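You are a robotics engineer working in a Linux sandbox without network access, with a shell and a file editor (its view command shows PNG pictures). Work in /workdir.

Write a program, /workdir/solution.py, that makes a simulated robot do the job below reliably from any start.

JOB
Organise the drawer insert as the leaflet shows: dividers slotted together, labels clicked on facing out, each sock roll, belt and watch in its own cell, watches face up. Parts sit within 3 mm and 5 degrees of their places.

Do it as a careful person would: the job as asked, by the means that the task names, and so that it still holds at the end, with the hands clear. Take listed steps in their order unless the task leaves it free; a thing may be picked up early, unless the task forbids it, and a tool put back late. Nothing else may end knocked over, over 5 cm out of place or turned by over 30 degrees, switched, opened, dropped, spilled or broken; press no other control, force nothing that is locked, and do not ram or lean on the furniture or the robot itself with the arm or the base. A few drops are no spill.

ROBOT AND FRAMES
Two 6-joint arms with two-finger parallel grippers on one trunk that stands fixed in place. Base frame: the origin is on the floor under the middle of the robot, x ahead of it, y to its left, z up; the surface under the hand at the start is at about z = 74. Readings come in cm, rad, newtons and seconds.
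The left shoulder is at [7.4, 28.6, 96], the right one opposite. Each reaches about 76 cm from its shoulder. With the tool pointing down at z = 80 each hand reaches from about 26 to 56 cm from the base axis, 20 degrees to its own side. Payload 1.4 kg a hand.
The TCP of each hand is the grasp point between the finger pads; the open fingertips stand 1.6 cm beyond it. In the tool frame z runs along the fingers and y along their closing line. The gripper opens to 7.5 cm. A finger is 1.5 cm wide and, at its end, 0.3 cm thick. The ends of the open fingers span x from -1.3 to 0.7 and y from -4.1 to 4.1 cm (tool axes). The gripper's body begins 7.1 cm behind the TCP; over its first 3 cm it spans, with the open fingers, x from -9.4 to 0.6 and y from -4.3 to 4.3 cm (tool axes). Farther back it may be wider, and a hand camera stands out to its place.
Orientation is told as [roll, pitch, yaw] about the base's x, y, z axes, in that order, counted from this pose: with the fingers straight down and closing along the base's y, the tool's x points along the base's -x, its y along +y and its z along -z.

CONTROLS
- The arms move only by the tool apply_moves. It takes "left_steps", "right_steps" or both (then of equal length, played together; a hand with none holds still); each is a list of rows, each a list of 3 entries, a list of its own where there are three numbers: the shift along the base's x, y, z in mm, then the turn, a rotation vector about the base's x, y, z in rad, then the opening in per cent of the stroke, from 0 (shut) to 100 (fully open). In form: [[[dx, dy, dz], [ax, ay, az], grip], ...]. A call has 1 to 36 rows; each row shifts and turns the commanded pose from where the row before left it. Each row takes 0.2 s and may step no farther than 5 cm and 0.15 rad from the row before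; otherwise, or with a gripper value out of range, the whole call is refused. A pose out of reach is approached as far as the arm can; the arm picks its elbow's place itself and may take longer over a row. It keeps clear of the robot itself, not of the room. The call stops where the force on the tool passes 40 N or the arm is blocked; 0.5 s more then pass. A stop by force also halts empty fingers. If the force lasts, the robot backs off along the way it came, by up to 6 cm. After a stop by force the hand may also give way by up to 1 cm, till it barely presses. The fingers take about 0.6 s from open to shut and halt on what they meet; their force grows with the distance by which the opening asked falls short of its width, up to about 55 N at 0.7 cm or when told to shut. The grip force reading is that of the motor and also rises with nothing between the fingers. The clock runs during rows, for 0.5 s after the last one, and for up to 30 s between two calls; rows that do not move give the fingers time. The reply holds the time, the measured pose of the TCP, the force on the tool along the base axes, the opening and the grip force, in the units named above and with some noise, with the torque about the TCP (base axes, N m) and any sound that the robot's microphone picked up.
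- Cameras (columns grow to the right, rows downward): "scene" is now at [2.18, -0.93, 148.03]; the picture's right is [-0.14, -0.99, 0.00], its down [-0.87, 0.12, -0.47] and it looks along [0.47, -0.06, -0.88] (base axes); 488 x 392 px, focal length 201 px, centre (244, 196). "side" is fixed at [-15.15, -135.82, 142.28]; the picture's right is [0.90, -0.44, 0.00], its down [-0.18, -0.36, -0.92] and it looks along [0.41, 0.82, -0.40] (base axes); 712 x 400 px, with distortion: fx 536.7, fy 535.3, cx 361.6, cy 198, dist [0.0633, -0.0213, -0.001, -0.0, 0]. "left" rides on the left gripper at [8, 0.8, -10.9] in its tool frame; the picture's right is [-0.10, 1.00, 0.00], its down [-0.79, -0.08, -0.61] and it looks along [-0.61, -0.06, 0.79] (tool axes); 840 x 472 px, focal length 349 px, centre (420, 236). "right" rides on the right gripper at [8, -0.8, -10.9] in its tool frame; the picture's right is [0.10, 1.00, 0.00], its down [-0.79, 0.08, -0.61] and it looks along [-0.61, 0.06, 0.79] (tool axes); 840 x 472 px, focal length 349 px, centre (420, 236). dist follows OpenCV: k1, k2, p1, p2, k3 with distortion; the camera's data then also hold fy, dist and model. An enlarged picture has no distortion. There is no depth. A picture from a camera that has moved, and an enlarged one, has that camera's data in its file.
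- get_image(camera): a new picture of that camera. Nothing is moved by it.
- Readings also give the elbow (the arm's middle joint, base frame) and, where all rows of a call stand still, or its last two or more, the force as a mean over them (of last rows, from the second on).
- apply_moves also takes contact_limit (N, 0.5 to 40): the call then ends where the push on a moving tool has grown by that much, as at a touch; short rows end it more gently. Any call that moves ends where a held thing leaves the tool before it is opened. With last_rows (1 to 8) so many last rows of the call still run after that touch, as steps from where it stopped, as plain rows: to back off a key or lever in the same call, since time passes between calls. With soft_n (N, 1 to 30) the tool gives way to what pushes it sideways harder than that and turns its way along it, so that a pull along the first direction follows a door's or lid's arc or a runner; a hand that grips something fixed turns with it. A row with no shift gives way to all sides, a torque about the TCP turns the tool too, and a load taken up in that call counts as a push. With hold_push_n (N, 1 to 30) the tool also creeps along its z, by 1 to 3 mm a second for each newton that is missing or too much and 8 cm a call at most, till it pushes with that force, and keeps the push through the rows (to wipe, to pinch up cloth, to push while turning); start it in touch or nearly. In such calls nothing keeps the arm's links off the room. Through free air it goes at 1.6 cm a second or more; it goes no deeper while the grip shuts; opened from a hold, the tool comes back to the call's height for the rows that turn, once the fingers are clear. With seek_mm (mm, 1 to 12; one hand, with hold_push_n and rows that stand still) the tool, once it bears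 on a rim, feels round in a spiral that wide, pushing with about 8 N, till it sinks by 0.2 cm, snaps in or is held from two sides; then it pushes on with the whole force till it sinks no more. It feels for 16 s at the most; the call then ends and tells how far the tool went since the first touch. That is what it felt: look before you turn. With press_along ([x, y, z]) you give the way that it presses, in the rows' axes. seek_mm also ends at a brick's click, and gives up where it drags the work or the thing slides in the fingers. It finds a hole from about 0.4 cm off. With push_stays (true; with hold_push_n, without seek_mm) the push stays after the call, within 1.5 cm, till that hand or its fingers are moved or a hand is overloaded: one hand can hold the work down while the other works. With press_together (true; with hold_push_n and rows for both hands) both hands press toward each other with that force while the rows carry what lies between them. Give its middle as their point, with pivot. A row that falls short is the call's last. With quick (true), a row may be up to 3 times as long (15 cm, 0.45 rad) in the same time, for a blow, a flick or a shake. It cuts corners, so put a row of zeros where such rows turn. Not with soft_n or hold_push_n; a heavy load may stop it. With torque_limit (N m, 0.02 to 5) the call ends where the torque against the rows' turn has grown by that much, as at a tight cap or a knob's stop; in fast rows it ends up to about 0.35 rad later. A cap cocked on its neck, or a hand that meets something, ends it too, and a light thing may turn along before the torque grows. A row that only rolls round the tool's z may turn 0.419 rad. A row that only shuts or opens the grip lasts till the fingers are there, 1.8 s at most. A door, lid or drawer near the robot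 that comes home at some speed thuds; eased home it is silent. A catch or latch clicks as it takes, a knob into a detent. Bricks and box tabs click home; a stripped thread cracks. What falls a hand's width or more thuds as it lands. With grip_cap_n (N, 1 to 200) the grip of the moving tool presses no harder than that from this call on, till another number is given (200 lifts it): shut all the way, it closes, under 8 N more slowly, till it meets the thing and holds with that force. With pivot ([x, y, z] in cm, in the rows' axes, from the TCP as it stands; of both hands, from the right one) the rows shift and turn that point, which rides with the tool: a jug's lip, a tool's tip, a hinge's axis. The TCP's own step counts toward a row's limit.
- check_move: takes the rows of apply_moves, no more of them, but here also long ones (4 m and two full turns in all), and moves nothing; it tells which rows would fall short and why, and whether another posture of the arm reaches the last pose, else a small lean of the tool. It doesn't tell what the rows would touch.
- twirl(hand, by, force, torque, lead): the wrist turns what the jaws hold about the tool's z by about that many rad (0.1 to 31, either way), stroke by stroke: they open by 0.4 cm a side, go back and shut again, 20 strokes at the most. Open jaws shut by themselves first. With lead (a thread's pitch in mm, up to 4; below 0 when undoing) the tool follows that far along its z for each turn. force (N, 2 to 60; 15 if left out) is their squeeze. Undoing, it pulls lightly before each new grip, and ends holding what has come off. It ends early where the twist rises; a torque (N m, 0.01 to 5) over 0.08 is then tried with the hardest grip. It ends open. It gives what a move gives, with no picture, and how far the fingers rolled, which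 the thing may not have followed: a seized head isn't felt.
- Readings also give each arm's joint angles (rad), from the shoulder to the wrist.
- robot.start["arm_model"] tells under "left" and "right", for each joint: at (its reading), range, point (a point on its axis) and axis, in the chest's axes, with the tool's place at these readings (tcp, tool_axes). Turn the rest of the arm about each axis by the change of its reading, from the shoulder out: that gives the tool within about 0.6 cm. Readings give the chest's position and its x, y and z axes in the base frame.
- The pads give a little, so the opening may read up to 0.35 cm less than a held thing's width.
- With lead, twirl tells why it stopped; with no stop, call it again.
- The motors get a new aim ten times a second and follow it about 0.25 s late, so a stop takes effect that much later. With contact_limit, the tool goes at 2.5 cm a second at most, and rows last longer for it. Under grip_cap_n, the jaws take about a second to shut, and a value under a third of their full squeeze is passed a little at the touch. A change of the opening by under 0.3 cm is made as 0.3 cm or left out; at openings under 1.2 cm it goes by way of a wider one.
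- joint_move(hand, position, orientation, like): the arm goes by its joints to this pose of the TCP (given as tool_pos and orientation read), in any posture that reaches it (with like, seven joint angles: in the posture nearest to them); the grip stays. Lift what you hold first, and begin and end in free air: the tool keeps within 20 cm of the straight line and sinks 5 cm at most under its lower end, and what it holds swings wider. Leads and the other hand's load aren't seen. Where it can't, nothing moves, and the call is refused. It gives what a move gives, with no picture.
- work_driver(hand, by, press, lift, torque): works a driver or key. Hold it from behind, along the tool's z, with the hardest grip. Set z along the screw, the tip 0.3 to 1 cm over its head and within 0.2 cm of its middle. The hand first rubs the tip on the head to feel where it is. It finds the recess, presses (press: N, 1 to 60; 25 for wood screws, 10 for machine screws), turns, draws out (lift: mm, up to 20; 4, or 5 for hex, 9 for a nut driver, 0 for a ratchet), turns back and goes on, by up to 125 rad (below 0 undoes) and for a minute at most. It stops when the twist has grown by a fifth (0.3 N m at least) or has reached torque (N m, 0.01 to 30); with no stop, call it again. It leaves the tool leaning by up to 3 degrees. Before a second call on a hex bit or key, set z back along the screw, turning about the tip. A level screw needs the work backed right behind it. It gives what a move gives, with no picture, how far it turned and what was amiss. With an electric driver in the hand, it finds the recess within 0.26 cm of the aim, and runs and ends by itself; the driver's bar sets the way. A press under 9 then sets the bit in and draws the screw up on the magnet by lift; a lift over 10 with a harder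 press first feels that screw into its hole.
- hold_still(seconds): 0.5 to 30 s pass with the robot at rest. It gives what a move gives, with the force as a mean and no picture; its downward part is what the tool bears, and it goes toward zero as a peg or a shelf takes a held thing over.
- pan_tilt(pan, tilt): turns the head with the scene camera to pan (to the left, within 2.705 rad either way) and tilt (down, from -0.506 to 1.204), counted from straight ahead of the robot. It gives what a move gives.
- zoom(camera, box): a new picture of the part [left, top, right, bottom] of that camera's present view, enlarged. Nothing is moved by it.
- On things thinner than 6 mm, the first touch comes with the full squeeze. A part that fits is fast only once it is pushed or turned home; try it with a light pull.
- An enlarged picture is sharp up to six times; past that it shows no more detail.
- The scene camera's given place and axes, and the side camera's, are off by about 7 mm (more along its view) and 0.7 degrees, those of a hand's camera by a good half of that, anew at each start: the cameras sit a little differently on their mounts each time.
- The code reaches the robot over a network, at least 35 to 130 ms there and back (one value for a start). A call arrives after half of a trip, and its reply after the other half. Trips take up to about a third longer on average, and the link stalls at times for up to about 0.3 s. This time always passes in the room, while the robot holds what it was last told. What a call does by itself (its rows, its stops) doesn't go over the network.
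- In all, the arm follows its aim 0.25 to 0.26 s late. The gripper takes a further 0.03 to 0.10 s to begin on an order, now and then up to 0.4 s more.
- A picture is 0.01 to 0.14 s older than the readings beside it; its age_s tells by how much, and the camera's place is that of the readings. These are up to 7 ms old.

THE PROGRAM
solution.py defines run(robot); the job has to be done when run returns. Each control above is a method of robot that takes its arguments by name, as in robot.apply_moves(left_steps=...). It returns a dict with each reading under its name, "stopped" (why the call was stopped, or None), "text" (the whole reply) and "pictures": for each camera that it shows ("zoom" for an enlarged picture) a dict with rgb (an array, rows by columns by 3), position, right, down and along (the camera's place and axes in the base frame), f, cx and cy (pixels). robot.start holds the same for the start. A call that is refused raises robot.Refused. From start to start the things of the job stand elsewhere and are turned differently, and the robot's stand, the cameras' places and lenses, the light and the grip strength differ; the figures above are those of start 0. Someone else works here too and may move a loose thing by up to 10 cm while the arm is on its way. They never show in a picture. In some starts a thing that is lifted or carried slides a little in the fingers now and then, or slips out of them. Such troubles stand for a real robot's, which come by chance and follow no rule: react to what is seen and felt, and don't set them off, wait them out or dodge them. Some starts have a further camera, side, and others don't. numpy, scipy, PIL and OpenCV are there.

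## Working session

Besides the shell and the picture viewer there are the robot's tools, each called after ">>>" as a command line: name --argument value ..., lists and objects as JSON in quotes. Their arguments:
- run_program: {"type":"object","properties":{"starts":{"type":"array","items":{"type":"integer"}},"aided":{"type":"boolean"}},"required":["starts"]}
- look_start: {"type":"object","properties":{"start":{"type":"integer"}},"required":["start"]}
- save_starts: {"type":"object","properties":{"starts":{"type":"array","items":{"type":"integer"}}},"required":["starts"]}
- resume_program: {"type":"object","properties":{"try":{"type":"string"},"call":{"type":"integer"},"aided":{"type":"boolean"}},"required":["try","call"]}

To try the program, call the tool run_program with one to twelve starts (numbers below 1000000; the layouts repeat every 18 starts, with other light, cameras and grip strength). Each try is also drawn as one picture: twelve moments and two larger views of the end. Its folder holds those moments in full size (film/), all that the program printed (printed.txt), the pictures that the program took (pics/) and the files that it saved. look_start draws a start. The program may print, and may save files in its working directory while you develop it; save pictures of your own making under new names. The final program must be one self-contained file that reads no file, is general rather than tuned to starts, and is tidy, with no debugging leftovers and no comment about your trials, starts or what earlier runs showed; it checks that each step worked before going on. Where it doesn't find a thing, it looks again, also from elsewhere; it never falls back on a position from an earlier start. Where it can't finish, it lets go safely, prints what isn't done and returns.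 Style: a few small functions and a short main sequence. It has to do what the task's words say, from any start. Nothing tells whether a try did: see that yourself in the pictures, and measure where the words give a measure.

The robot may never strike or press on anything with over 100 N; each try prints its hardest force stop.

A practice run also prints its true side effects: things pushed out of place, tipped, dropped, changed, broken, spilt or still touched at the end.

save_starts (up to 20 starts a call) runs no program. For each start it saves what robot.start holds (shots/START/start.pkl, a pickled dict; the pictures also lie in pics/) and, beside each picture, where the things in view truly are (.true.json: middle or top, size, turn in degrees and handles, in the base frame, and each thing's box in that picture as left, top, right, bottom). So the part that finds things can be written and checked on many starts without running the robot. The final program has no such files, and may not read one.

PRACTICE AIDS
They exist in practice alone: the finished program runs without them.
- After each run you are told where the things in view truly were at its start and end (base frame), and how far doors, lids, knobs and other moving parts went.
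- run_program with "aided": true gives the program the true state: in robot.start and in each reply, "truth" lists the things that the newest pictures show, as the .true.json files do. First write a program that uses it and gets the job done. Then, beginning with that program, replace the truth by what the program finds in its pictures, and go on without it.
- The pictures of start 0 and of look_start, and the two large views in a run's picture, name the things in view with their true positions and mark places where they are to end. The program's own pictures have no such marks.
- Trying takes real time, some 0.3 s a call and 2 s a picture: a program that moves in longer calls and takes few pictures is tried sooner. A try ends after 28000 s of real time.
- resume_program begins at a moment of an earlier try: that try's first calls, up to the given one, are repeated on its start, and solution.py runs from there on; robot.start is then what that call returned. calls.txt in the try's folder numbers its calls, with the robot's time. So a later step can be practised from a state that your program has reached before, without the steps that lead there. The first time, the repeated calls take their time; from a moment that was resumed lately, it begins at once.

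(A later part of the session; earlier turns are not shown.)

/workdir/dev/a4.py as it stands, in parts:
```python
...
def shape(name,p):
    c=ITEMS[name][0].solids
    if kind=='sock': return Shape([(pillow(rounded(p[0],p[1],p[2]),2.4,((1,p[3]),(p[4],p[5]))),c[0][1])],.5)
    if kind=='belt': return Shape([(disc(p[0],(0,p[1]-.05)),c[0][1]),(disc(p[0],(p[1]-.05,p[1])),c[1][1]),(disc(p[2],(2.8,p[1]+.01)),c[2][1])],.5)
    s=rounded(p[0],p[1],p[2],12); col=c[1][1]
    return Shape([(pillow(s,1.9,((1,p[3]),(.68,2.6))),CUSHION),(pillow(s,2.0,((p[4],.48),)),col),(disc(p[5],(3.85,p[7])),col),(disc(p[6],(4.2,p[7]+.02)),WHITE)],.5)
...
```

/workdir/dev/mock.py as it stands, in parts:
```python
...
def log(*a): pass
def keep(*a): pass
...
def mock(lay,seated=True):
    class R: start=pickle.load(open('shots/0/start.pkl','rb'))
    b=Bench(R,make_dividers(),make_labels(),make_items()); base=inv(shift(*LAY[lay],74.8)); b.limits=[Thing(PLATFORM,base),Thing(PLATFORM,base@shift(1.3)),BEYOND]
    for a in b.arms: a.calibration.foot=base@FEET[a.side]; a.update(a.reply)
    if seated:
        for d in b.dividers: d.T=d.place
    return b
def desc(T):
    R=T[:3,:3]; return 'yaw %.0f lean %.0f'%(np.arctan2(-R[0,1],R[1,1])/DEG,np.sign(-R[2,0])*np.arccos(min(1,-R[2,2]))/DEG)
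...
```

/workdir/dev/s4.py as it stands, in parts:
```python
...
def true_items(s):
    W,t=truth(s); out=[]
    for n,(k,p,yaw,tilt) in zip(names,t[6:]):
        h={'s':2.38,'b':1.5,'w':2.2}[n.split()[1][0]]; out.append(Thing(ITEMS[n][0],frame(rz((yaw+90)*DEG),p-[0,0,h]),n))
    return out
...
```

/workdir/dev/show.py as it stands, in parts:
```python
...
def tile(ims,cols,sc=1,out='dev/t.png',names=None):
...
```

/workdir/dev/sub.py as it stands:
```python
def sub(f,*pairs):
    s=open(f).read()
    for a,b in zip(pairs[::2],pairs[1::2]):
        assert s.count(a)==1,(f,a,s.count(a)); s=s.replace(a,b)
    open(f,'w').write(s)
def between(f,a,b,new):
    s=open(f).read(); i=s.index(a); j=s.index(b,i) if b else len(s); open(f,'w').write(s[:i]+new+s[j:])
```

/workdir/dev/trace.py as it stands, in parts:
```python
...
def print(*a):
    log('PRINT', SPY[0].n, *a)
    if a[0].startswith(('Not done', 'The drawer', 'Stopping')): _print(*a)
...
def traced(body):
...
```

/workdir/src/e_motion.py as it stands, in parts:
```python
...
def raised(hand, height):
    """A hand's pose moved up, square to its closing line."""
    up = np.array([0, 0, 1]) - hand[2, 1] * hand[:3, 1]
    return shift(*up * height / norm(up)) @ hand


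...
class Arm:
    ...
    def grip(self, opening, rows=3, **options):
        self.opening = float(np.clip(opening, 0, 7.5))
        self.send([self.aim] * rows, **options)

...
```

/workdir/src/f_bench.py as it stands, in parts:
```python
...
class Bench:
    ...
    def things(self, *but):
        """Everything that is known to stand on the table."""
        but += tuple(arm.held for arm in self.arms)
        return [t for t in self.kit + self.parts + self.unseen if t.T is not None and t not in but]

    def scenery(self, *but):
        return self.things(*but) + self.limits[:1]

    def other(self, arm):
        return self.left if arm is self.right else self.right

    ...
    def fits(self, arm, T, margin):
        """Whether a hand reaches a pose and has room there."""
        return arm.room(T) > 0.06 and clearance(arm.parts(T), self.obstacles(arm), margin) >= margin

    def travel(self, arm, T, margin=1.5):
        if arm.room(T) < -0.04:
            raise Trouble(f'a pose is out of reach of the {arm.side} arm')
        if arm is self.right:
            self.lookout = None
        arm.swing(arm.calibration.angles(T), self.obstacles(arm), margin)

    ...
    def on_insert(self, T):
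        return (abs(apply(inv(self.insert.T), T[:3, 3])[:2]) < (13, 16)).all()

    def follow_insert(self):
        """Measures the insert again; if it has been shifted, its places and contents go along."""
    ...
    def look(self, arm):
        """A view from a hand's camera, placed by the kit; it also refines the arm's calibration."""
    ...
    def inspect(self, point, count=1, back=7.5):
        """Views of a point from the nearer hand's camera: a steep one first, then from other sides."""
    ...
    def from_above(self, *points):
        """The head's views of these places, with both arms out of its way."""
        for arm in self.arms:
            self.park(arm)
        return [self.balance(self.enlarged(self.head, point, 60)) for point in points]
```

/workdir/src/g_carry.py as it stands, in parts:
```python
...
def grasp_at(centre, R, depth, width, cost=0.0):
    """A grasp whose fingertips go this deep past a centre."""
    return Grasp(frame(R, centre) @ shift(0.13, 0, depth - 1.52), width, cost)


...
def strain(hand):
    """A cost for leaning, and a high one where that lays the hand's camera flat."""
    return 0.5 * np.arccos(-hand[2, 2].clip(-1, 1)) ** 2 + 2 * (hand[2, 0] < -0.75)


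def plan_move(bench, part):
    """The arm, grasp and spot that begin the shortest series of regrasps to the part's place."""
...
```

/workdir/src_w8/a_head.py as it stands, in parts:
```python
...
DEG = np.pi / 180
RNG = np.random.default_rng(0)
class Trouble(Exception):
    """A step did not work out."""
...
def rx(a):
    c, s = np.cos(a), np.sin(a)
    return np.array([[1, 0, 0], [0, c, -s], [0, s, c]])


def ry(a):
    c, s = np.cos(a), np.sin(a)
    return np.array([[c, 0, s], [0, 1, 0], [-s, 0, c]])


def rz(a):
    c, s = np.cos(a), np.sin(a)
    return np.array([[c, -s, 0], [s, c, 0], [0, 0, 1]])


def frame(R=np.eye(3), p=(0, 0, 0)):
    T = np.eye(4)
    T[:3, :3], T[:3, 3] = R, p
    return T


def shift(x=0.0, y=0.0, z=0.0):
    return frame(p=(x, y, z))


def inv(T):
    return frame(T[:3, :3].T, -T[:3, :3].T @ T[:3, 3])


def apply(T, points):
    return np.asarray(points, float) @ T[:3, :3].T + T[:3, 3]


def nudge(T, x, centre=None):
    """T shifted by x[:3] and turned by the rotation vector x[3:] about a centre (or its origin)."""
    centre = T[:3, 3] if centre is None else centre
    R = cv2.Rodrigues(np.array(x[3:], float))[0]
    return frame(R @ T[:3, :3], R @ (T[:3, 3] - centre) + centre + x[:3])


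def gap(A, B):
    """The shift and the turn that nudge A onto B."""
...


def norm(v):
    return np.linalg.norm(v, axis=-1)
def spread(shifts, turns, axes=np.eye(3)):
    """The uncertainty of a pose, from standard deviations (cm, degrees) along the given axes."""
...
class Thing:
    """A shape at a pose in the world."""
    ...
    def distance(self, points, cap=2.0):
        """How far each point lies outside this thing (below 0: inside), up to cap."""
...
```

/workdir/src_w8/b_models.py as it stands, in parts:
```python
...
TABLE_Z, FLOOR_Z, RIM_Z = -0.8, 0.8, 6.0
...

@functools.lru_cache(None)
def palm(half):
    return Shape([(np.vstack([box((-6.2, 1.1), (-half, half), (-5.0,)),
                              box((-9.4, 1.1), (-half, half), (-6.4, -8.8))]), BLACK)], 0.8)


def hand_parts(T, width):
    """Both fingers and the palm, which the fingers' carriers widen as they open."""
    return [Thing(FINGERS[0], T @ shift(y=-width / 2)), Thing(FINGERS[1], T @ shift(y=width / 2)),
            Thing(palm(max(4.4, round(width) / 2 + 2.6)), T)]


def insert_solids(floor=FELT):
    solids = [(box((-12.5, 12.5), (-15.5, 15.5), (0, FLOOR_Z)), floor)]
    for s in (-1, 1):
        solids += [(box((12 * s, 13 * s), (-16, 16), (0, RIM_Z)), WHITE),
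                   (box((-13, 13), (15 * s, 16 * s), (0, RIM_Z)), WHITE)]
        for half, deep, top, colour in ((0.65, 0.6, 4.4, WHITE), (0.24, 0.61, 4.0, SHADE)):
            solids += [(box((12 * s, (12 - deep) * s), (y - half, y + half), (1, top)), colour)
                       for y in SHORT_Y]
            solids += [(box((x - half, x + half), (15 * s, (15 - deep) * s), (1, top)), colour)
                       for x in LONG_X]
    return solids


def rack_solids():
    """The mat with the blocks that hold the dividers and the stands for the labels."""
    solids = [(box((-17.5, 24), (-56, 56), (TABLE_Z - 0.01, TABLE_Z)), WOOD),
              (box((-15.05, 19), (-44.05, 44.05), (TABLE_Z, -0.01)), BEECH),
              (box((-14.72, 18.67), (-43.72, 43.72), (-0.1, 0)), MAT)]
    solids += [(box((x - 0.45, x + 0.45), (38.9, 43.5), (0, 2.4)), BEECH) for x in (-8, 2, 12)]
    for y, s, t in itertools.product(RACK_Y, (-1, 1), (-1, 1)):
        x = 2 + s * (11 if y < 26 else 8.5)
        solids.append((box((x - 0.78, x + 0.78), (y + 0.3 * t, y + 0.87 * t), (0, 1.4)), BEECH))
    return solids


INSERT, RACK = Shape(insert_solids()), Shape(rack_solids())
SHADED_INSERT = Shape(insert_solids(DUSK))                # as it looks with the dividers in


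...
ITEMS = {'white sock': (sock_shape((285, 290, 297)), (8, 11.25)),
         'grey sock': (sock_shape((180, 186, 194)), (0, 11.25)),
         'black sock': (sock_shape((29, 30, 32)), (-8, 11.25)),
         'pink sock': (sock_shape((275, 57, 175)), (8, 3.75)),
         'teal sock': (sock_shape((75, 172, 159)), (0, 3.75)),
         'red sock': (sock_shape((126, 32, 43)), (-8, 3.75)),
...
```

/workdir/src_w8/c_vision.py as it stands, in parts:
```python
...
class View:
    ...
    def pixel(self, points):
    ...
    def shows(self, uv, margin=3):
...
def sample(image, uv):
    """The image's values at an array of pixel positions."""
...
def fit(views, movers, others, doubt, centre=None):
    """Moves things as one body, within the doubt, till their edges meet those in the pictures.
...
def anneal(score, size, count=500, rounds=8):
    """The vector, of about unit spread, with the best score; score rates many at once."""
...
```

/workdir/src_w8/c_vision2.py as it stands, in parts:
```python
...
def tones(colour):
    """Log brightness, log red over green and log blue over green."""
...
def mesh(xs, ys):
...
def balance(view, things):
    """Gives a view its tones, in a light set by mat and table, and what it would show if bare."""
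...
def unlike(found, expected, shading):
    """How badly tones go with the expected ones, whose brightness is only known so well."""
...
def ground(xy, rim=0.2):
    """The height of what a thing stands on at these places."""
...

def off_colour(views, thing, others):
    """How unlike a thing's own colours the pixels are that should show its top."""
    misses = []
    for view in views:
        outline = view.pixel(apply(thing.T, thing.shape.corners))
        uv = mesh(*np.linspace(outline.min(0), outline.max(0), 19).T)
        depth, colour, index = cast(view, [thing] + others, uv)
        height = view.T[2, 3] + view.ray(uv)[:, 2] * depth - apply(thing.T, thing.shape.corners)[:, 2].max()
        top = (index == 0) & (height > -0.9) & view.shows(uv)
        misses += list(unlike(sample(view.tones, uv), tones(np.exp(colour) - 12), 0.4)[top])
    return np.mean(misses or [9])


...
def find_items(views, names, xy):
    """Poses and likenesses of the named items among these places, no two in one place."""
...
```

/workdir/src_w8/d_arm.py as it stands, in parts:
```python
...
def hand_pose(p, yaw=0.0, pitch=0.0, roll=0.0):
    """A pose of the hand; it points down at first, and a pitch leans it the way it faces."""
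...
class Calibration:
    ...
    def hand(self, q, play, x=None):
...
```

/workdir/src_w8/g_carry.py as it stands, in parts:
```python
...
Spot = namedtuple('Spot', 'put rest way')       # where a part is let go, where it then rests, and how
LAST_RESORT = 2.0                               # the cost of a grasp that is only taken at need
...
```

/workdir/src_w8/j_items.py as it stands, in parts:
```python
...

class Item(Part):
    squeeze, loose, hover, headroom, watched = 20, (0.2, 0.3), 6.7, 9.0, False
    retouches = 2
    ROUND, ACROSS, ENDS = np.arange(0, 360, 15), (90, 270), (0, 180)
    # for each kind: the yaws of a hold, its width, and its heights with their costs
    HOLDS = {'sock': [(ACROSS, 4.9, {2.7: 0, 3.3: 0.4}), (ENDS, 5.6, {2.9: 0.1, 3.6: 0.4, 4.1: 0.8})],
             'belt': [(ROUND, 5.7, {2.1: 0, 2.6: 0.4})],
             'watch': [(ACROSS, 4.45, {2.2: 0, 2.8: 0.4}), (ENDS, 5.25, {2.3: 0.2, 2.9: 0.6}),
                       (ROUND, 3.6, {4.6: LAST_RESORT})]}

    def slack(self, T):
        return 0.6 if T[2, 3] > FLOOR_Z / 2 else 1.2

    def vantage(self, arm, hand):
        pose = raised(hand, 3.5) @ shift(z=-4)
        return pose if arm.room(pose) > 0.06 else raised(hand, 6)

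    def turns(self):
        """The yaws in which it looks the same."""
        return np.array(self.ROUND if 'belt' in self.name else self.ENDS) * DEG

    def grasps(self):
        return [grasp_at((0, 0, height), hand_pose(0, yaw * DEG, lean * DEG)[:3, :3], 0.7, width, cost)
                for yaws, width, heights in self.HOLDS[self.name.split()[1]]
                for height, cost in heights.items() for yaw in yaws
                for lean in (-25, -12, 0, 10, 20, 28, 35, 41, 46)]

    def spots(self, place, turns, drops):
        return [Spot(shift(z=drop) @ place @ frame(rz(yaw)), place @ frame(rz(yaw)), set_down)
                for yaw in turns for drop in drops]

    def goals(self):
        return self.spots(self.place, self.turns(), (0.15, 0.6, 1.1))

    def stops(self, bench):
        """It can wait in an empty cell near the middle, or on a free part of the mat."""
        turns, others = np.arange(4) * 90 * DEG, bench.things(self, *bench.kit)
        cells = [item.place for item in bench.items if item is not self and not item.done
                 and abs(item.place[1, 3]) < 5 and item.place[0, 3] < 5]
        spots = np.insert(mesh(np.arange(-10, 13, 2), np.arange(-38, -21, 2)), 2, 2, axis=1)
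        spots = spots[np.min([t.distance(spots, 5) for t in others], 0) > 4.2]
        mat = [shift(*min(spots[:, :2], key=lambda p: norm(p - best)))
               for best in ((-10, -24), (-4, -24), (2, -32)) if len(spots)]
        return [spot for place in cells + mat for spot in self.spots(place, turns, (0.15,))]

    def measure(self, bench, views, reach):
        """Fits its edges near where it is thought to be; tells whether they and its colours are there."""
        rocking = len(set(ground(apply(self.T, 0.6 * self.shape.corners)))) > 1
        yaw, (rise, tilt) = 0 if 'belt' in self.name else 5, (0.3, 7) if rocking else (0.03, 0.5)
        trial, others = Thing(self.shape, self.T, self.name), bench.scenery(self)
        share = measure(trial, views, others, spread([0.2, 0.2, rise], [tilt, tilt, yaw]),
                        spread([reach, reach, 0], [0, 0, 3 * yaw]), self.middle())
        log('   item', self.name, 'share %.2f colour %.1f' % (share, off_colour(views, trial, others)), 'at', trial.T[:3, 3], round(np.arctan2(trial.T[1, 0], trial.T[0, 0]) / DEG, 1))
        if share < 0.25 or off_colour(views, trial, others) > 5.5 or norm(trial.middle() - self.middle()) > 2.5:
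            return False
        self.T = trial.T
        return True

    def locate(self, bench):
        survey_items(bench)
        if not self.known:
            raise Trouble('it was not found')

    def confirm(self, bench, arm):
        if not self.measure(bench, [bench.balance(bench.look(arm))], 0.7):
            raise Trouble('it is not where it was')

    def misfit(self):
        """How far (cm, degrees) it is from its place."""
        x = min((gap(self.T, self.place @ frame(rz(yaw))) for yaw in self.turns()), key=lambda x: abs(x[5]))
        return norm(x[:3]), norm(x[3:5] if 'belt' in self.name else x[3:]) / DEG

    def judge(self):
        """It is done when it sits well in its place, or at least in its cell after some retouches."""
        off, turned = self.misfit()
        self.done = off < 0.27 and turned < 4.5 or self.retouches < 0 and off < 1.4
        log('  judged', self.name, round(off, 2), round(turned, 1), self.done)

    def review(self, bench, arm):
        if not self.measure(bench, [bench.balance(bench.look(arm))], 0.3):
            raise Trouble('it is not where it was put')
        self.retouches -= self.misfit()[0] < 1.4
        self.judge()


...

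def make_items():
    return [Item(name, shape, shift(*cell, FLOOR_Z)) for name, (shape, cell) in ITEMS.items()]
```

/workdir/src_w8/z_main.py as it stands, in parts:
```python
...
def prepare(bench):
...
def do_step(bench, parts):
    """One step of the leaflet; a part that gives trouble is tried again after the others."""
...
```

```bash
cd /workdir; cat > /tmp/e2.py <<'EOF'
exec(open('dev/sub.py').read())
sub('src/c_vision2.py','def off_colour(','''@functools.lru_cache(None)
def skin(shape):
    """Points spread evenly over a shape's outside, from its middle, with their normals and colours."""
    rows = []
    for corners, colour in shape.solids:
        hull = ConvexHull(corners)
        a, b, c = corners[hull.simplices].transpose(1, 0, 2)
        areas = np.cumsum(norm(np.cross(b - a, c - a)) / 2)
        k = np.searchsorted(areas, np.arange(0.15, areas[-1], 0.3))
        points = (RNG.dirichlet((1, 1, 1), len(k)).T[..., None] * (a[k], b[k], c[k])).sum(0)
        rows.append(np.c_[points, hull.equations[k, :3], np.tile(colour, (len(k), 1))])
    rows = np.vstack(rows)
    rows = rows[Thing(shape).distance(rows[:, :3] + 0.005 * rows[:, 3:6]) > 0]
    return rows[:, :3] - Thing(shape).middle(), rows[:, 3:6], rows[:, 6:]


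def resemblance(views, shape, R, middles):
    """How much more the views look like a shape than bare in each of these poses, and how much they see."""
    points, normals, colours = skin(shape)
    points, normals = points @ R.transpose(0, 2, 1) + middles[:, None], normals @ R.transpose(0, 2, 1)
    expected = tones(colours * (0.58 + 0.42 * np.maximum(normals[..., 2:], -0.3)))
    shading, sums = np.where(normals[..., 2] > 0.7, 0.3, 0.55), 0
    for view in views:
        sight, uv = view.T[:3, 3] - points, view.pixel(points)
        found, known = sample(view.tones, uv), sample(view.known, np.round(uv / 4))
        seen = (-sight @ view.T[:3, 2] < known[..., 3] + 0.3) & view.shows(uv, 0)
        weight = seen * (normals * sight).sum(-1).clip(0) / norm(sight)
        bare = np.minimum(unlike(found, known[..., :3] - (0.15, 0, 0), 0.45), 5)
        sums += np.array([weight * (bare - unlike(found, expected, shading)), weight]).sum(-1) / 85
    return sums


def fit_item(views, shape, rests, point, others):
    """For each of these ways to lie, an item's best pose near a point and how well that fits."""
    results, middle = [], Thing(shape).middle()
    for rest in rests:
        def poses(X):
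            tilt, yaw = [Rotation.from_rotvec(X[:, 3:] * k) for k in ((0.2, 0.2, 0), (0, 0, 1.6))]
            return (tilt * yaw).as_matrix() @ rest, point + 1.3 * X[:, :3]

        R, p = poses(anneal(lambda X: resemblance(views, shape, *poses(X))[0] / len(views), 6, 240, 10)[None])
        trial = Thing(shape, frame(R[0], p[0]) @ shift(*-middle))
        share = fit(views, [trial], others, spread(0.2, 5), trial.middle())[0]
        gain, seen = resemblance(views, shape, trial.T[None, :3, :3], trial.middle()[None])[:, 0]
        results.append((gain / len(views) + 2 * share, gain / (seen + 0.1), share, trial.T))
    log('   fit_item', *[np.r_[r[:3], r[3][2, 2]] for r in results])
    return results


def off_colour(''')
between('src/j_items.py','class Item','def make_items','''class Item(Part):
    squeeze, loose, hover, headroom, watched = 20, (0.2, 0.3), 6.7, 9.0, False
    retouches = 2
    ROUND, ACROSS, ENDS = np.arange(0, 360, 15), (90, 270), (0, 180)
    # for each kind: the yaws of a hold, its width, and its heights with their costs
    HOLDS = {'sock': [(ACROSS, 4.9, {2.7: 0, 3.3: 0.4}), (ENDS, 5.6, {2.9: 0.1, 3.6: 0.4, 4.1: 0.8})],
             'belt': [(ROUND, 5.7, {2.1: 0, 2.6: 0.4})],
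             'watch': [(ACROSS, 4.45, {2.2: 0, 2.8: 0.4}), (ENDS, 5.25, {2.3: 0.2, 2.9: 0.6}),
                       (ROUND, 3.6, {4.6: LAST_RESORT})]}
    SIDES = [ry(a * DEG) for a in (0, 180, 90, -90)] + [rx(a * DEG) for a in (90, -90)]

    def __init__(self, name, shape, place):
        super().__init__(name, shape, place)
        self.kind, self.centre = name.split()[1], Thing(shape).middle()
        self.alike = self.SIDES[:{'sock': 4, 'belt': 2, 'watch': 1}[self.kind]]

    def tilt(self):
        return np.arccos(self.T[2, 2].clip(-1, 1)) / DEG

    def slack(self, T):
        return 0.6 if T[2, 2] > 0.99 and abs(T[2, 3] - FLOOR_Z) < 0.3 else 1.2

    def vantage(self, arm, hand):
        pose = raised(hand, 3.5) @ shift(z=-4)
        return pose if arm.room(pose) > 0.06 else raised(hand, 6)

    def turns(self):
        """The yaws in which it looks the same."""
        return np.array(self.ROUND if self.kind == 'belt' else self.ENDS) * DEG

    def grasps(self):
        """From above when it stands; from all round when it has tipped over."""
        if self.tilt() < 22:
            return [grasp_at((0, 0, height), hand_pose(0, yaw * DEG, lean * DEG)[:3, :3], 0.7, width, cost)
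                    for yaws, width, heights in self.HOLDS[self.kind]
                    for height, cost in heights.items() for yaw in yaws
                    for lean in (-25, -12, 0, 10, 20, 28, 35, 41, 46)]
        square = [(rz(a * DEG) @ ry(b * DEG), 0) for a in (0, 90, 180, 270) for b in self.ROUND]
        skew = [(self.T[:3, :3].T @ hand_pose(0, yaw * DEG, lean * DEG)[:3, :3], 1.2)
                for yaw in self.ROUND for lean in (0, 20, 35)]
        widths = [np.ptp(self.shape.corners @ R[:, 1]) + 0.15 for R, _ in square + skew]
        return [grasp_at(self.centre, R, depth, width, cost * width / 5 + 0.3 * (0.5 - depth))
                for (R, cost), width in zip(square + skew, widths) if width < 6.4 for depth in (0.5, -0.4)]

    def spots(self, place, turns, drops):
        return [Spot(shift(z=drop) @ place @ frame(rz(yaw)), place @ frame(rz(yaw)), set_down, drop)
                for yaw in turns for drop in drops]

    def free_places(self, bench):
        """Some places on the mat with room around them."""
        spots = np.insert(mesh(np.arange(-10, 13, 2), np.arange(-38, -21, 2)), 2, 2, axis=1)
        room = np.min([t.distance(spots, 5) for t in bench.things(self, *bench.kit)], 0)
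        spots = spots[room >= min(4.2, room.max()), :2]
        return [shift(*min(spots, key=lambda p: norm(p - best))) for best in ((-10, -24), (-4, -24), (2, -32))]

    def goals(self, bench):
        """Its cell; or, when it has tipped over, the mat, where it is set as upright as can be."""
        if self.tilt() < 22:
            return self.spots(self.place, self.turns(), (0.15, 0.6, 1.1))
        tilts = [turn(a * DEG) for turn in (rx, ry) for a in (25, -25, 90, -90, 115, -115)]
        tilts = [R for R in tilts if R[2, 2] > self.T[2, 2] + 0.3] + [np.eye(3), self.T[:3, :3]]
        places, goals = self.free_places(bench)[::2] + [shift(2, 28)], []
        for place, R, yaw in itertools.product(places, tilts, np.arange(8) * 45 * DEG):
            T = place @ frame(rz(yaw) @ R) @ shift(*-self.centre)
            T = shift(z=0.25 - apply(T, self.shape.corners)[:, 2].min()) @ T
            if R[2, 2] > self.T[2, 2] or norm(gap(T, self.T)) > 5:
                goals.append(Spot(T, T, set_down, 4 * (1 - R[2, 2]) + (place[1, 3] > 0)))
        return goals

    def stops(self, bench):
        """It can wait in an empty cell near the middle, or on a free part of the mat."""
        cells = [item.place for item in bench.items if item is not self and not item.done
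                 and abs(ITEMS[item.name][1][1]) < 5 and ITEMS[item.name][1][0] < 5]
        return [spot for place in cells + self.free_places(bench) if self.tilt() < 22
                for spot in self.spots(place, np.arange(4) * 90 * DEG, (0.15,))]

    def measure(self, bench, views, reach):
        """Where its edges and colours show it, near where it is thought to be; None if they do not."""
        yaw, (rise, tilt) = 0 if self.kind == 'belt' else 5, (0.15, 3) if self.tilt() > 2 else (0.02, 0)
        trial, others = Thing(self.shape, self.T, self.name), bench.scenery(self)
        share = measure(trial, views, others, spread([0.2, 0.2, rise], [tilt, tilt, yaw]),
                        spread([reach, reach, 0], [0, 0, 3 * yaw]), self.middle())
        log('   item', self.name, 'share %.2f colour %.1f' % (share, off_colour(views, trial, others)), 'at', trial.T[:3, 3], round(np.arctan2(trial.T[1, 0], trial.T[0, 0]) / DEG, 1))
        if share > 0.25 and off_colour(views, trial, others) < 5.5 and norm(trial.middle() - self.middle()) < 2.5:
            return trial.T
        return None

    def adopt(self, T):
        """Takes on the most upright pose that looks like this one; a nearly flat one is made flat."""
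        middle, R = apply(T, self.centre), max((T[:3, :3] @ R for R in self.alike), key=lambda R: R[2, 2])
        level = min((TABLE_Z, 0, FLOOR_Z), key=lambda z: abs(middle[2] - self.centre[2] - z))
        if self.kind == 'belt':
            R = R @ rz(np.arctan2(-R[2, 0], R[2, 1]))
        self.T = frame(R, middle) @ shift(*-self.centre)
        if self.tilt() < 7 and abs(self.T[2, 3] - level) < 0.3:
            self.T = frame(rz(np.arctan2(R[1, 0], R[0, 0])), (*middle[:2], level))

    def examine(self, bench):
        """Looks at it from several sides for how it lies; tells whether it is there."""
        self.known, point = False, self.middle()
        point[2] = min(point[2], 5.5 if bench.on_insert(self.T) else 2.4)
        views = bench.inspect(point, 3, 10)
        rests = self.SIDES[:1] + (self.SIDES[1:] if self.kind == 'watch' else self.SIDES[-1:])
        _, like, share, T = max(fit_item(views, self.shape, rests, point, bench.scenery(self)), key=lambda r: r[0])
        for v in views: keep(None, 'examine ' + self.name, v, [Thing(self.shape, T, self.name), self] + [t for t in bench.parts if t.known])
        if like > 0.5 and share > 0.3:
            self.adopt(T)
            self.known = True
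            self.judge()
        log('  examined', bench.robot.n, self.name, self.known, self.middle(), round(self.tilt()))
        return self.known

    def locate(self, bench):
        if self.T is None or not self.examine(bench):
            survey_items(bench)
            if not (self.known or self.T is not None and self.examine(bench)):
                raise Trouble('it was not found')

    def confirm(self, bench, arm):
        T = self.measure(bench, [bench.balance(bench.look(arm))], 0.7)
        if T is None:
            raise Trouble('it is not where it was')
        self.T = T

    def misfit(self):
        """How far (cm, degrees) it is from its place."""
        x = min((gap(self.T, self.place @ frame(rz(yaw))) for yaw in self.turns()), key=lambda x: abs(x[5]))
        return norm(x[:3]), self.tilt() if self.kind == 'belt' else norm(x[3:]) / DEG

    def judge(self):
        """It is done when it sits well in its place, or at least in its cell after some retouches."""
        off, turned = self.misfit()
        self.done = off < 0.27 and turned < 4.5 or self.retouches < 0 and off < 1.4 and self.tilt() < 22
        log('  judged', self.name, round(off, 2), round(turned, 1), self.done)

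    def review(self, bench, arm):
        self.retouches -= self.misfit()[0] < 1.4
        self.known = False


def survey_items(bench):
    """Checks the waiting items from the head, and looks for lost ones from there and from the hands."""
    views = bench.from_above((2, -35, 2), (0, 0, 2))
    bench.follow_insert()
    for item in bench.items:
        item.known = item.done or item.known and item.measure(bench, views, 0.3) is not None
    lost = [item for item in bench.items if not item.known]
    points = [(-8, -26), (-8, -44), (5, -44), (15, -44), (15, -24), (5, -26)]
    xy = mesh(np.arange(-17, 23, 1.25), np.arange(-55, 55, 1.25))
    wanted = (xy[:, 1] < -18) | (xy[:, 0] > 15) & (xy[:, 1] < -10)
    for last in [item.middle()[:2] for item in lost if item.T is not None]:
        wanted |= norm(xy - last) < 12
        points += [p for p in last + mesh((-4, 4), (-4, 4)) if p[1] > -20]
    for item in bench.items:
        if item.known:
            wanted &= norm(xy - item.middle()[:2]) > 2
    views = [bench.balance(view) for view in views]
    views += [view for point in points for view in bench.inspect((*point, 3), 1, 14)]
    for v in views: keep(None, 'items', v, [t for t in bench.parts if t.known])
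    found, bench.unseen = find_items(views, [item.name for item in lost], xy[wanted]), []
    lost = [item for item in lost if item.name in found]
    for item in lost:
        log('  found', item.name, round(found[item.name][1], 1))
        item.known, item.T = item.T is None, found[item.name][0]
    for item in lost:
        flat = len(set(ground(apply(item.T, 0.7 * item.shape.corners)))) == 1
        T = item.measure(bench, views, 0.3) if item.known and flat else None
        item.known, item.T = T is not None, item.T if T is None else T


''')
EOF
python /tmp/e2.py; cat > dev/m11.py <<'EOF'
__name__='x'; exec(open('/workdir/dev/s4.py').read()); exec(open('/workdir/dev/mock.py').read())
def chain_plan(b,P):
    out=[]; t=time.time()
    for _ in range(6):
        arm,g,spot=plan_move(b,P)
        if not arm: out.append('FAIL'); break
        out.append('%s w%.1f c%.1f [%s] -> (%.0f,%.0f) tilt %.0f [%s]'%(arm.side[0],g.width,g.cost,desc(P.T@g.T),*spot.put[:2,3],np.arccos(spot.put[2,2].clip(-1,1))/DEG,desc(spot.put@g.T)))
        T=spot.rest; z=T[2,:3]; k=np.argmax(abs(z)); up=T[:3,k]*np.sign(z[k]); mid=apply(T,P.centre)
        T=nudge(T,np.r_[0,0,0,np.cross(up,[0,0,1])/max(1e-9,norm(np.cross(up,[0,0,1])))*np.arccos(min(1,up[2]))],mid)
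        T=shift(z=ground(mid)-apply(T,P.shape.corners)[:,2].min())@T; P.adopt(T)
        if norm(gap(P.T,P.place)[:3])<0.1: P.done=True; break
    return '%.0fs '%(time.time()-t)+' | '.join(out)
for lay in map(int,sys.argv[1:]):
    b=mock(lay,True); print('LAYOUT',lay)
    for l in b.labels: l.T=l.place
    b.unseen=[]
    for it,t in zip(b.items,true_items(lay)): it.T=t.T
    for it in b.items[:5]: it.T=it.place; it.done=True
    for it,side,where in ((9,2,0),(9,4,0),(9,1,0),(9,2,1),(9,4,1),(7,4,0),(7,4,1),(5,4,1)):
        it=b.items[it]; T0=it.T; p=(it.place if where else T0)
        T=p@frame(it.SIDES[side])@shift(*-it.centre); T=shift(z=p[2,3]-apply(T,it.shape.corners)[:,2].min())@T; it.adopt(T)
        print(' ',it.name,side,it.middle()[:2].round(),chain_plan(b,it),flush=True); it.T=T0; it.done=False
EOF
timeout 560 python dev/m11.py 2 12
```

```text
LAYOUT 2
  gold watch 2 [ 15. -22.] 3s r w4.6 c1.4 [yaw 90 lean 20] -> (6,-33) tilt 25 [yaw -0 lean 67] | r w4.5 c0.0 [yaw -0 lean 10] -> (8,-11) tilt 0 [yaw 90 lean 10]
  gold watch 4 [ 15. -22.] 6s r w4.5 c0.0 [yaw -90 lean -30] -> (6,-33) tilt 25 [yaw -90 lean 35] | r w4.5 c0.0 [yaw 90 lean 10] -> (8,-11) tilt 0 [yaw 90 lean 10]
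  gold watch 1 [ 15. -22.] 14s r w4.5 c0.0 [yaw -90 lean -45] -> (6,-32) tilt 90 [yaw -90 lean 45] | r w4.5 c0.0 [yaw 90 lean 30] -> (6,-33) tilt 25 [yaw 90 lean -35] | r w4.5 c0.0 [yaw -90 lean 10] -> (8,-11) tilt 0 [yaw 90 lean 10]
  gold watch 2 [  8. -11.] 2s r w4.6 c1.4 [yaw 90 lean 20] -> (6,-33) tilt 25 [yaw -0 lean 67] | r w4.5 c0.0 [yaw -0 lean 10] -> (8,-11) tilt 0 [yaw 90 lean 10]
  gold watch 4 [  8. -11.] 3s r w4.5 c0.3 [yaw 90 lean 30] -> (6,-33) tilt 25 [yaw 90 lean -35] | r w4.5 c0.0 [yaw 90 lean 10] -> (8,-11) tilt 0 [yaw 90 lean 10]
  brown belt 4 [-11. -22.] 7s r w4.0 c1.0 [yaw 120 lean 20] -> (6,-33) tilt 25 [yaw 23 lean -63] | r w5.7 c0.4 [yaw -105 lean 0] -> (0,-4) tilt 0 [yaw 90 lean 0]
  brown belt 4 [ 0. -4.] 7s r w3.2 c0.8 [yaw -0 lean 20] -> (6,-33) tilt 25 [yaw -0 lean 67] | r w5.7 c0.4 [yaw -105 lean 0] -> (0,-4) tilt 0 [yaw 90 lean 0]
  red sock 4 [-8.  4.] 4s r w5.0 c0.3 [yaw 90 lean 30] -> (-11,-29) tilt 25 [yaw 135 lean -35] | r w4.9 c0.0 [yaw -45 lean 20] -> (-8,4) tilt 0 [yaw 90 lean 20]
LAYOUT 12
  gold watch 2 [ 15. -22.] 3s r w5.4 c0.0 [yaw -0 lean 30] -> (-8,-24) tilt 90 [yaw -0 lean 30] | r w4.6 c1.4 [yaw -90 lean 0] -> (-7,-25) tilt 25 [yaw -45 lean -65] | r w5.2 c0.6 [yaw 45 lean 28] -> (8,-11) tilt 0 [yaw -0 lean 28]
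  gold watch 4 [ 15. -22.] 1s r w5.4 c1.3 [yaw 30 lean 35] -> (6,-31) tilt 25 [yaw 54 lean -53] | r w5.2 c0.6 [yaw -0 lean 28] -> (8,-11) tilt 0 [yaw -0 lean 28]
  gold watch 1 [ 15. -22.] 5s r w6.1 c1.5 [yaw 30 lean 35] -> (-6,-26) tilt 115 [yaw -76 lean -37] | r w4.6 c1.4 [yaw -0 lean -0] -> (-7,-25) tilt 25 [yaw -45 lean 65] | r w5.2 c0.6 [yaw 45 lean 28] -> (8,-11) tilt 0 [yaw -0 lean 28]
  gold watch 2 [  8. -11.] 1s FAIL
  gold watch 4 [  8. -11.] 6s r w4.6 c1.4 [yaw -0 lean 20] -> (-6,-22) tilt 90 [yaw -0 lean 20] | r w4.5 c0.0 [yaw -90 lean -30] -> (-7,-24) tilt 25 [yaw -0 lean 35] | r w5.2 c0.6 [yaw 90 lean 28] -> (8,-11) tilt 0 [yaw -0 lean 28]
  brown belt 4 [-14. -23.] 7s r w3.4 c1.1 [yaw -0 lean -0] -> (-10,-24) tilt 25 [yaw -38 lean 65] | r w5.7 c0.4 [yaw -18 lean 20] -> (0,-4) tilt 0 [yaw 90 lean 20]
  brown belt 4 [ 0. -4.] 8s r w3.2 c0.8 [yaw -0 lean 20] -> (-10,-22) tilt 90 [yaw -0 lean 20] | r w5.4 c0.0 [yaw -90 lean -30] -> (-11,-24) tilt 25 [yaw -0 lean 35] | r w5.7 c0.4 [yaw -90 lean 20] -> (0,-4) tilt 0 [yaw 90 lean 20]
  red sock 4 [-8.  4.] 3s r w5.0 c0.3 [yaw 90 lean 30] -> (-6,-25) tilt 25 [yaw -90 lean -35] | r w4.9 c0.0 [yaw -90 lean 20] -> (-8,4) tilt 0 [yaw 90 lean 20]
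```

```bash
cd /workdir; cat > /tmp/e3.py <<'EOF'
exec(open('dev/sub.py').read())
sub('src/j_items.py',"for a in (0, 90, 180, 270) for b in self.ROUND]","for a in (0, 90, 180, 270) for b in range(0, 360, 10)]",
"for yaw in self.ROUND for lean in (0, 20, 35)]","for yaw in self.ROUND for lean in (0, 20, 30, 40)]",
"if width < 6.4 for depth in (0.5, -0.4)]","if width < 6.4 for depth in (0.5, -0.3, -0.9)]",
"(25, -25, 90, -90, 115, -115)","(28, -28, 90, -90, 118, -118)")
sub('src/g_carry.py','''    """A cost for leaning, and a high one where that lays the hand's camera flat."""
    return 0.5 * np.arccos(-hand[2, 2].clip(-1, 1)) ** 2 + 2 * (hand[2, 0] < -0.75)''',
'''    """A cost for leaning; a high one where that lays the hand's camera flat or one finger over the other."""
    return 0.5 * np.arccos(-hand[2, 2].clip(-1, 1)) ** 2 + 2 * (hand[2, 0] < -0.75) + 3 * hand[2, 1] ** 2''')
EOF
python /tmp/e3.py; cat > dev/x12.py <<'EOF'
def organise(bench):
    prepare(bench)
    if not (do_step(bench, bench.dividers[:2]) and do_step(bench, bench.dividers[2:])):
        raise Trouble('without all dividers there are no cells to fill')
    bench.insert.shape = SHADED_INSERT
    global DR; DR = np.random.default_rng(int(abs(bench.head.T[0, 3]) * 1e4))
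    do_step(bench, [bench.items[k] for k in DR.permutation(12)])
_deliver = deliver
def deliver(bench, arm, spot, tries=4):
    part = arm.held
    if isinstance(part, Item) and tries == 4 and not hasattr(part, 'dropped'):
        part.dropped = True
        if DR.random() < {'watch': 1, 'belt': 0.7, 'sock': 0.4}[part.kind]:
            mode = DR.choice(3, p=[0.5, 0.25, 0.25]); hover = shift(z=part.hover) @ spot.put @ inv(arm.hold)
            T = arm.T if mode == 0 else shift(*DR.normal(size=2) * 1.5) @ hover if mode == 1 else shift(0, -DR.uniform(3, 14), 0.5) @ hover
            if mode and bench.fits(arm, T, 0.3): bench.travel(arm, T)
            for _ in range(6):
                T = nudge(arm.T, np.r_[0, 0, 0, arm.T[:3, 1] * DR.uniform(25 if mode == 0 else 0, 70) * DR.choice([-1, 1]) * DEG], part.middle())
                if bench.fits(arm, T, 0.3): bench.travel(arm, T, 0.3); break
            log('DROP', bench.robot.n, part.name, mode, part.middle(), round(part.tilt()))
            arm.held = None; arm.grip(7.5)
            raise Trouble('dropped for practice')
    return _deliver(bench, arm, spot, tries)
LIMIT = 3000
run = traced(run)
EOF
dev/build.sh dev/x12.py; timeout 300 python dev/m11.py 12 | cut -c1-200; df -h /workdir | tail -1
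```

```text
LAYOUT 12
  gold watch 2 [ 15. -22.] 8s r w5.4 c0.2 [yaw -0 lean 30] -> (-8,-24) tilt 90 [yaw -0 lean 30] | r w5.4 c0.0 [yaw -0 lean -10] -> (-7,-24) tilt 28 [yaw -0 lean 52] | r w5.2 c0.6 [yaw -0 lean 28] -> (
  gold watch 4 [ 15. -22.] 2s r w5.5 c1.3 [yaw 45 lean 40] -> (6,-31) tilt 28 [yaw 65 lean -40] | r w5.2 c0.6 [yaw -0 lean 28] -> (8,-11) tilt 0 [yaw -0 lean 28]
  gold watch 1 [ 15. -22.] 12s r w5.4 c0.0 [yaw -0 lean 30] -> (-6,-26) tilt 118 [yaw -90 lean -32] | r w5.4 c0.0 [yaw -90 lean 30] -> (-6,-25) tilt 28 [yaw -90 lean -32] | r w5.2 c0.6 [yaw -90 lean 2
  gold watch 2 [  8. -11.] 2s FAIL
  gold watch 4 [  8. -11.] 3s r w4.7 c1.6 [yaw 75 lean 30] -> (6,-31) tilt 28 [yaw 83 lean -34] | r w5.2 c0.6 [yaw -0 lean 28] -> (8,-11) tilt 0 [yaw -0 lean 28]
  brown belt 4 [-14. -23.] 14s r w5.4 c0.4 [yaw 87 lean -20] -> (-10,-24) tilt 28 [yaw -45 lean 42] | r w5.7 c0.4 [yaw 40 lean 20] -> (0,-4) tilt 0 [yaw 90 lean 20]
  brown belt 4 [ 0. -4.] 21s r w3.2 c0.8 [yaw -0 lean 20] -> (-10,-22) tilt 90 [yaw -0 lean 20] | r w5.4 c0.0 [yaw -90 lean -20] -> (-10,-24) tilt 28 [yaw 45 lean 42] | r w5.7 c0.4 [yaw -84 lean 20] -
  red sock 4 [-8.  4.] 9s r w5.0 c0.4 [yaw 90 lean 20] -> (-6,-25) tilt 28 [yaw -90 lean -42] | r w4.9 c0.0 [yaw -90 lean 20] -> (-8,4) tilt 0 [yaw 90 lean 20]
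/dev/vda        252G  6.1G   76G   8% /
```

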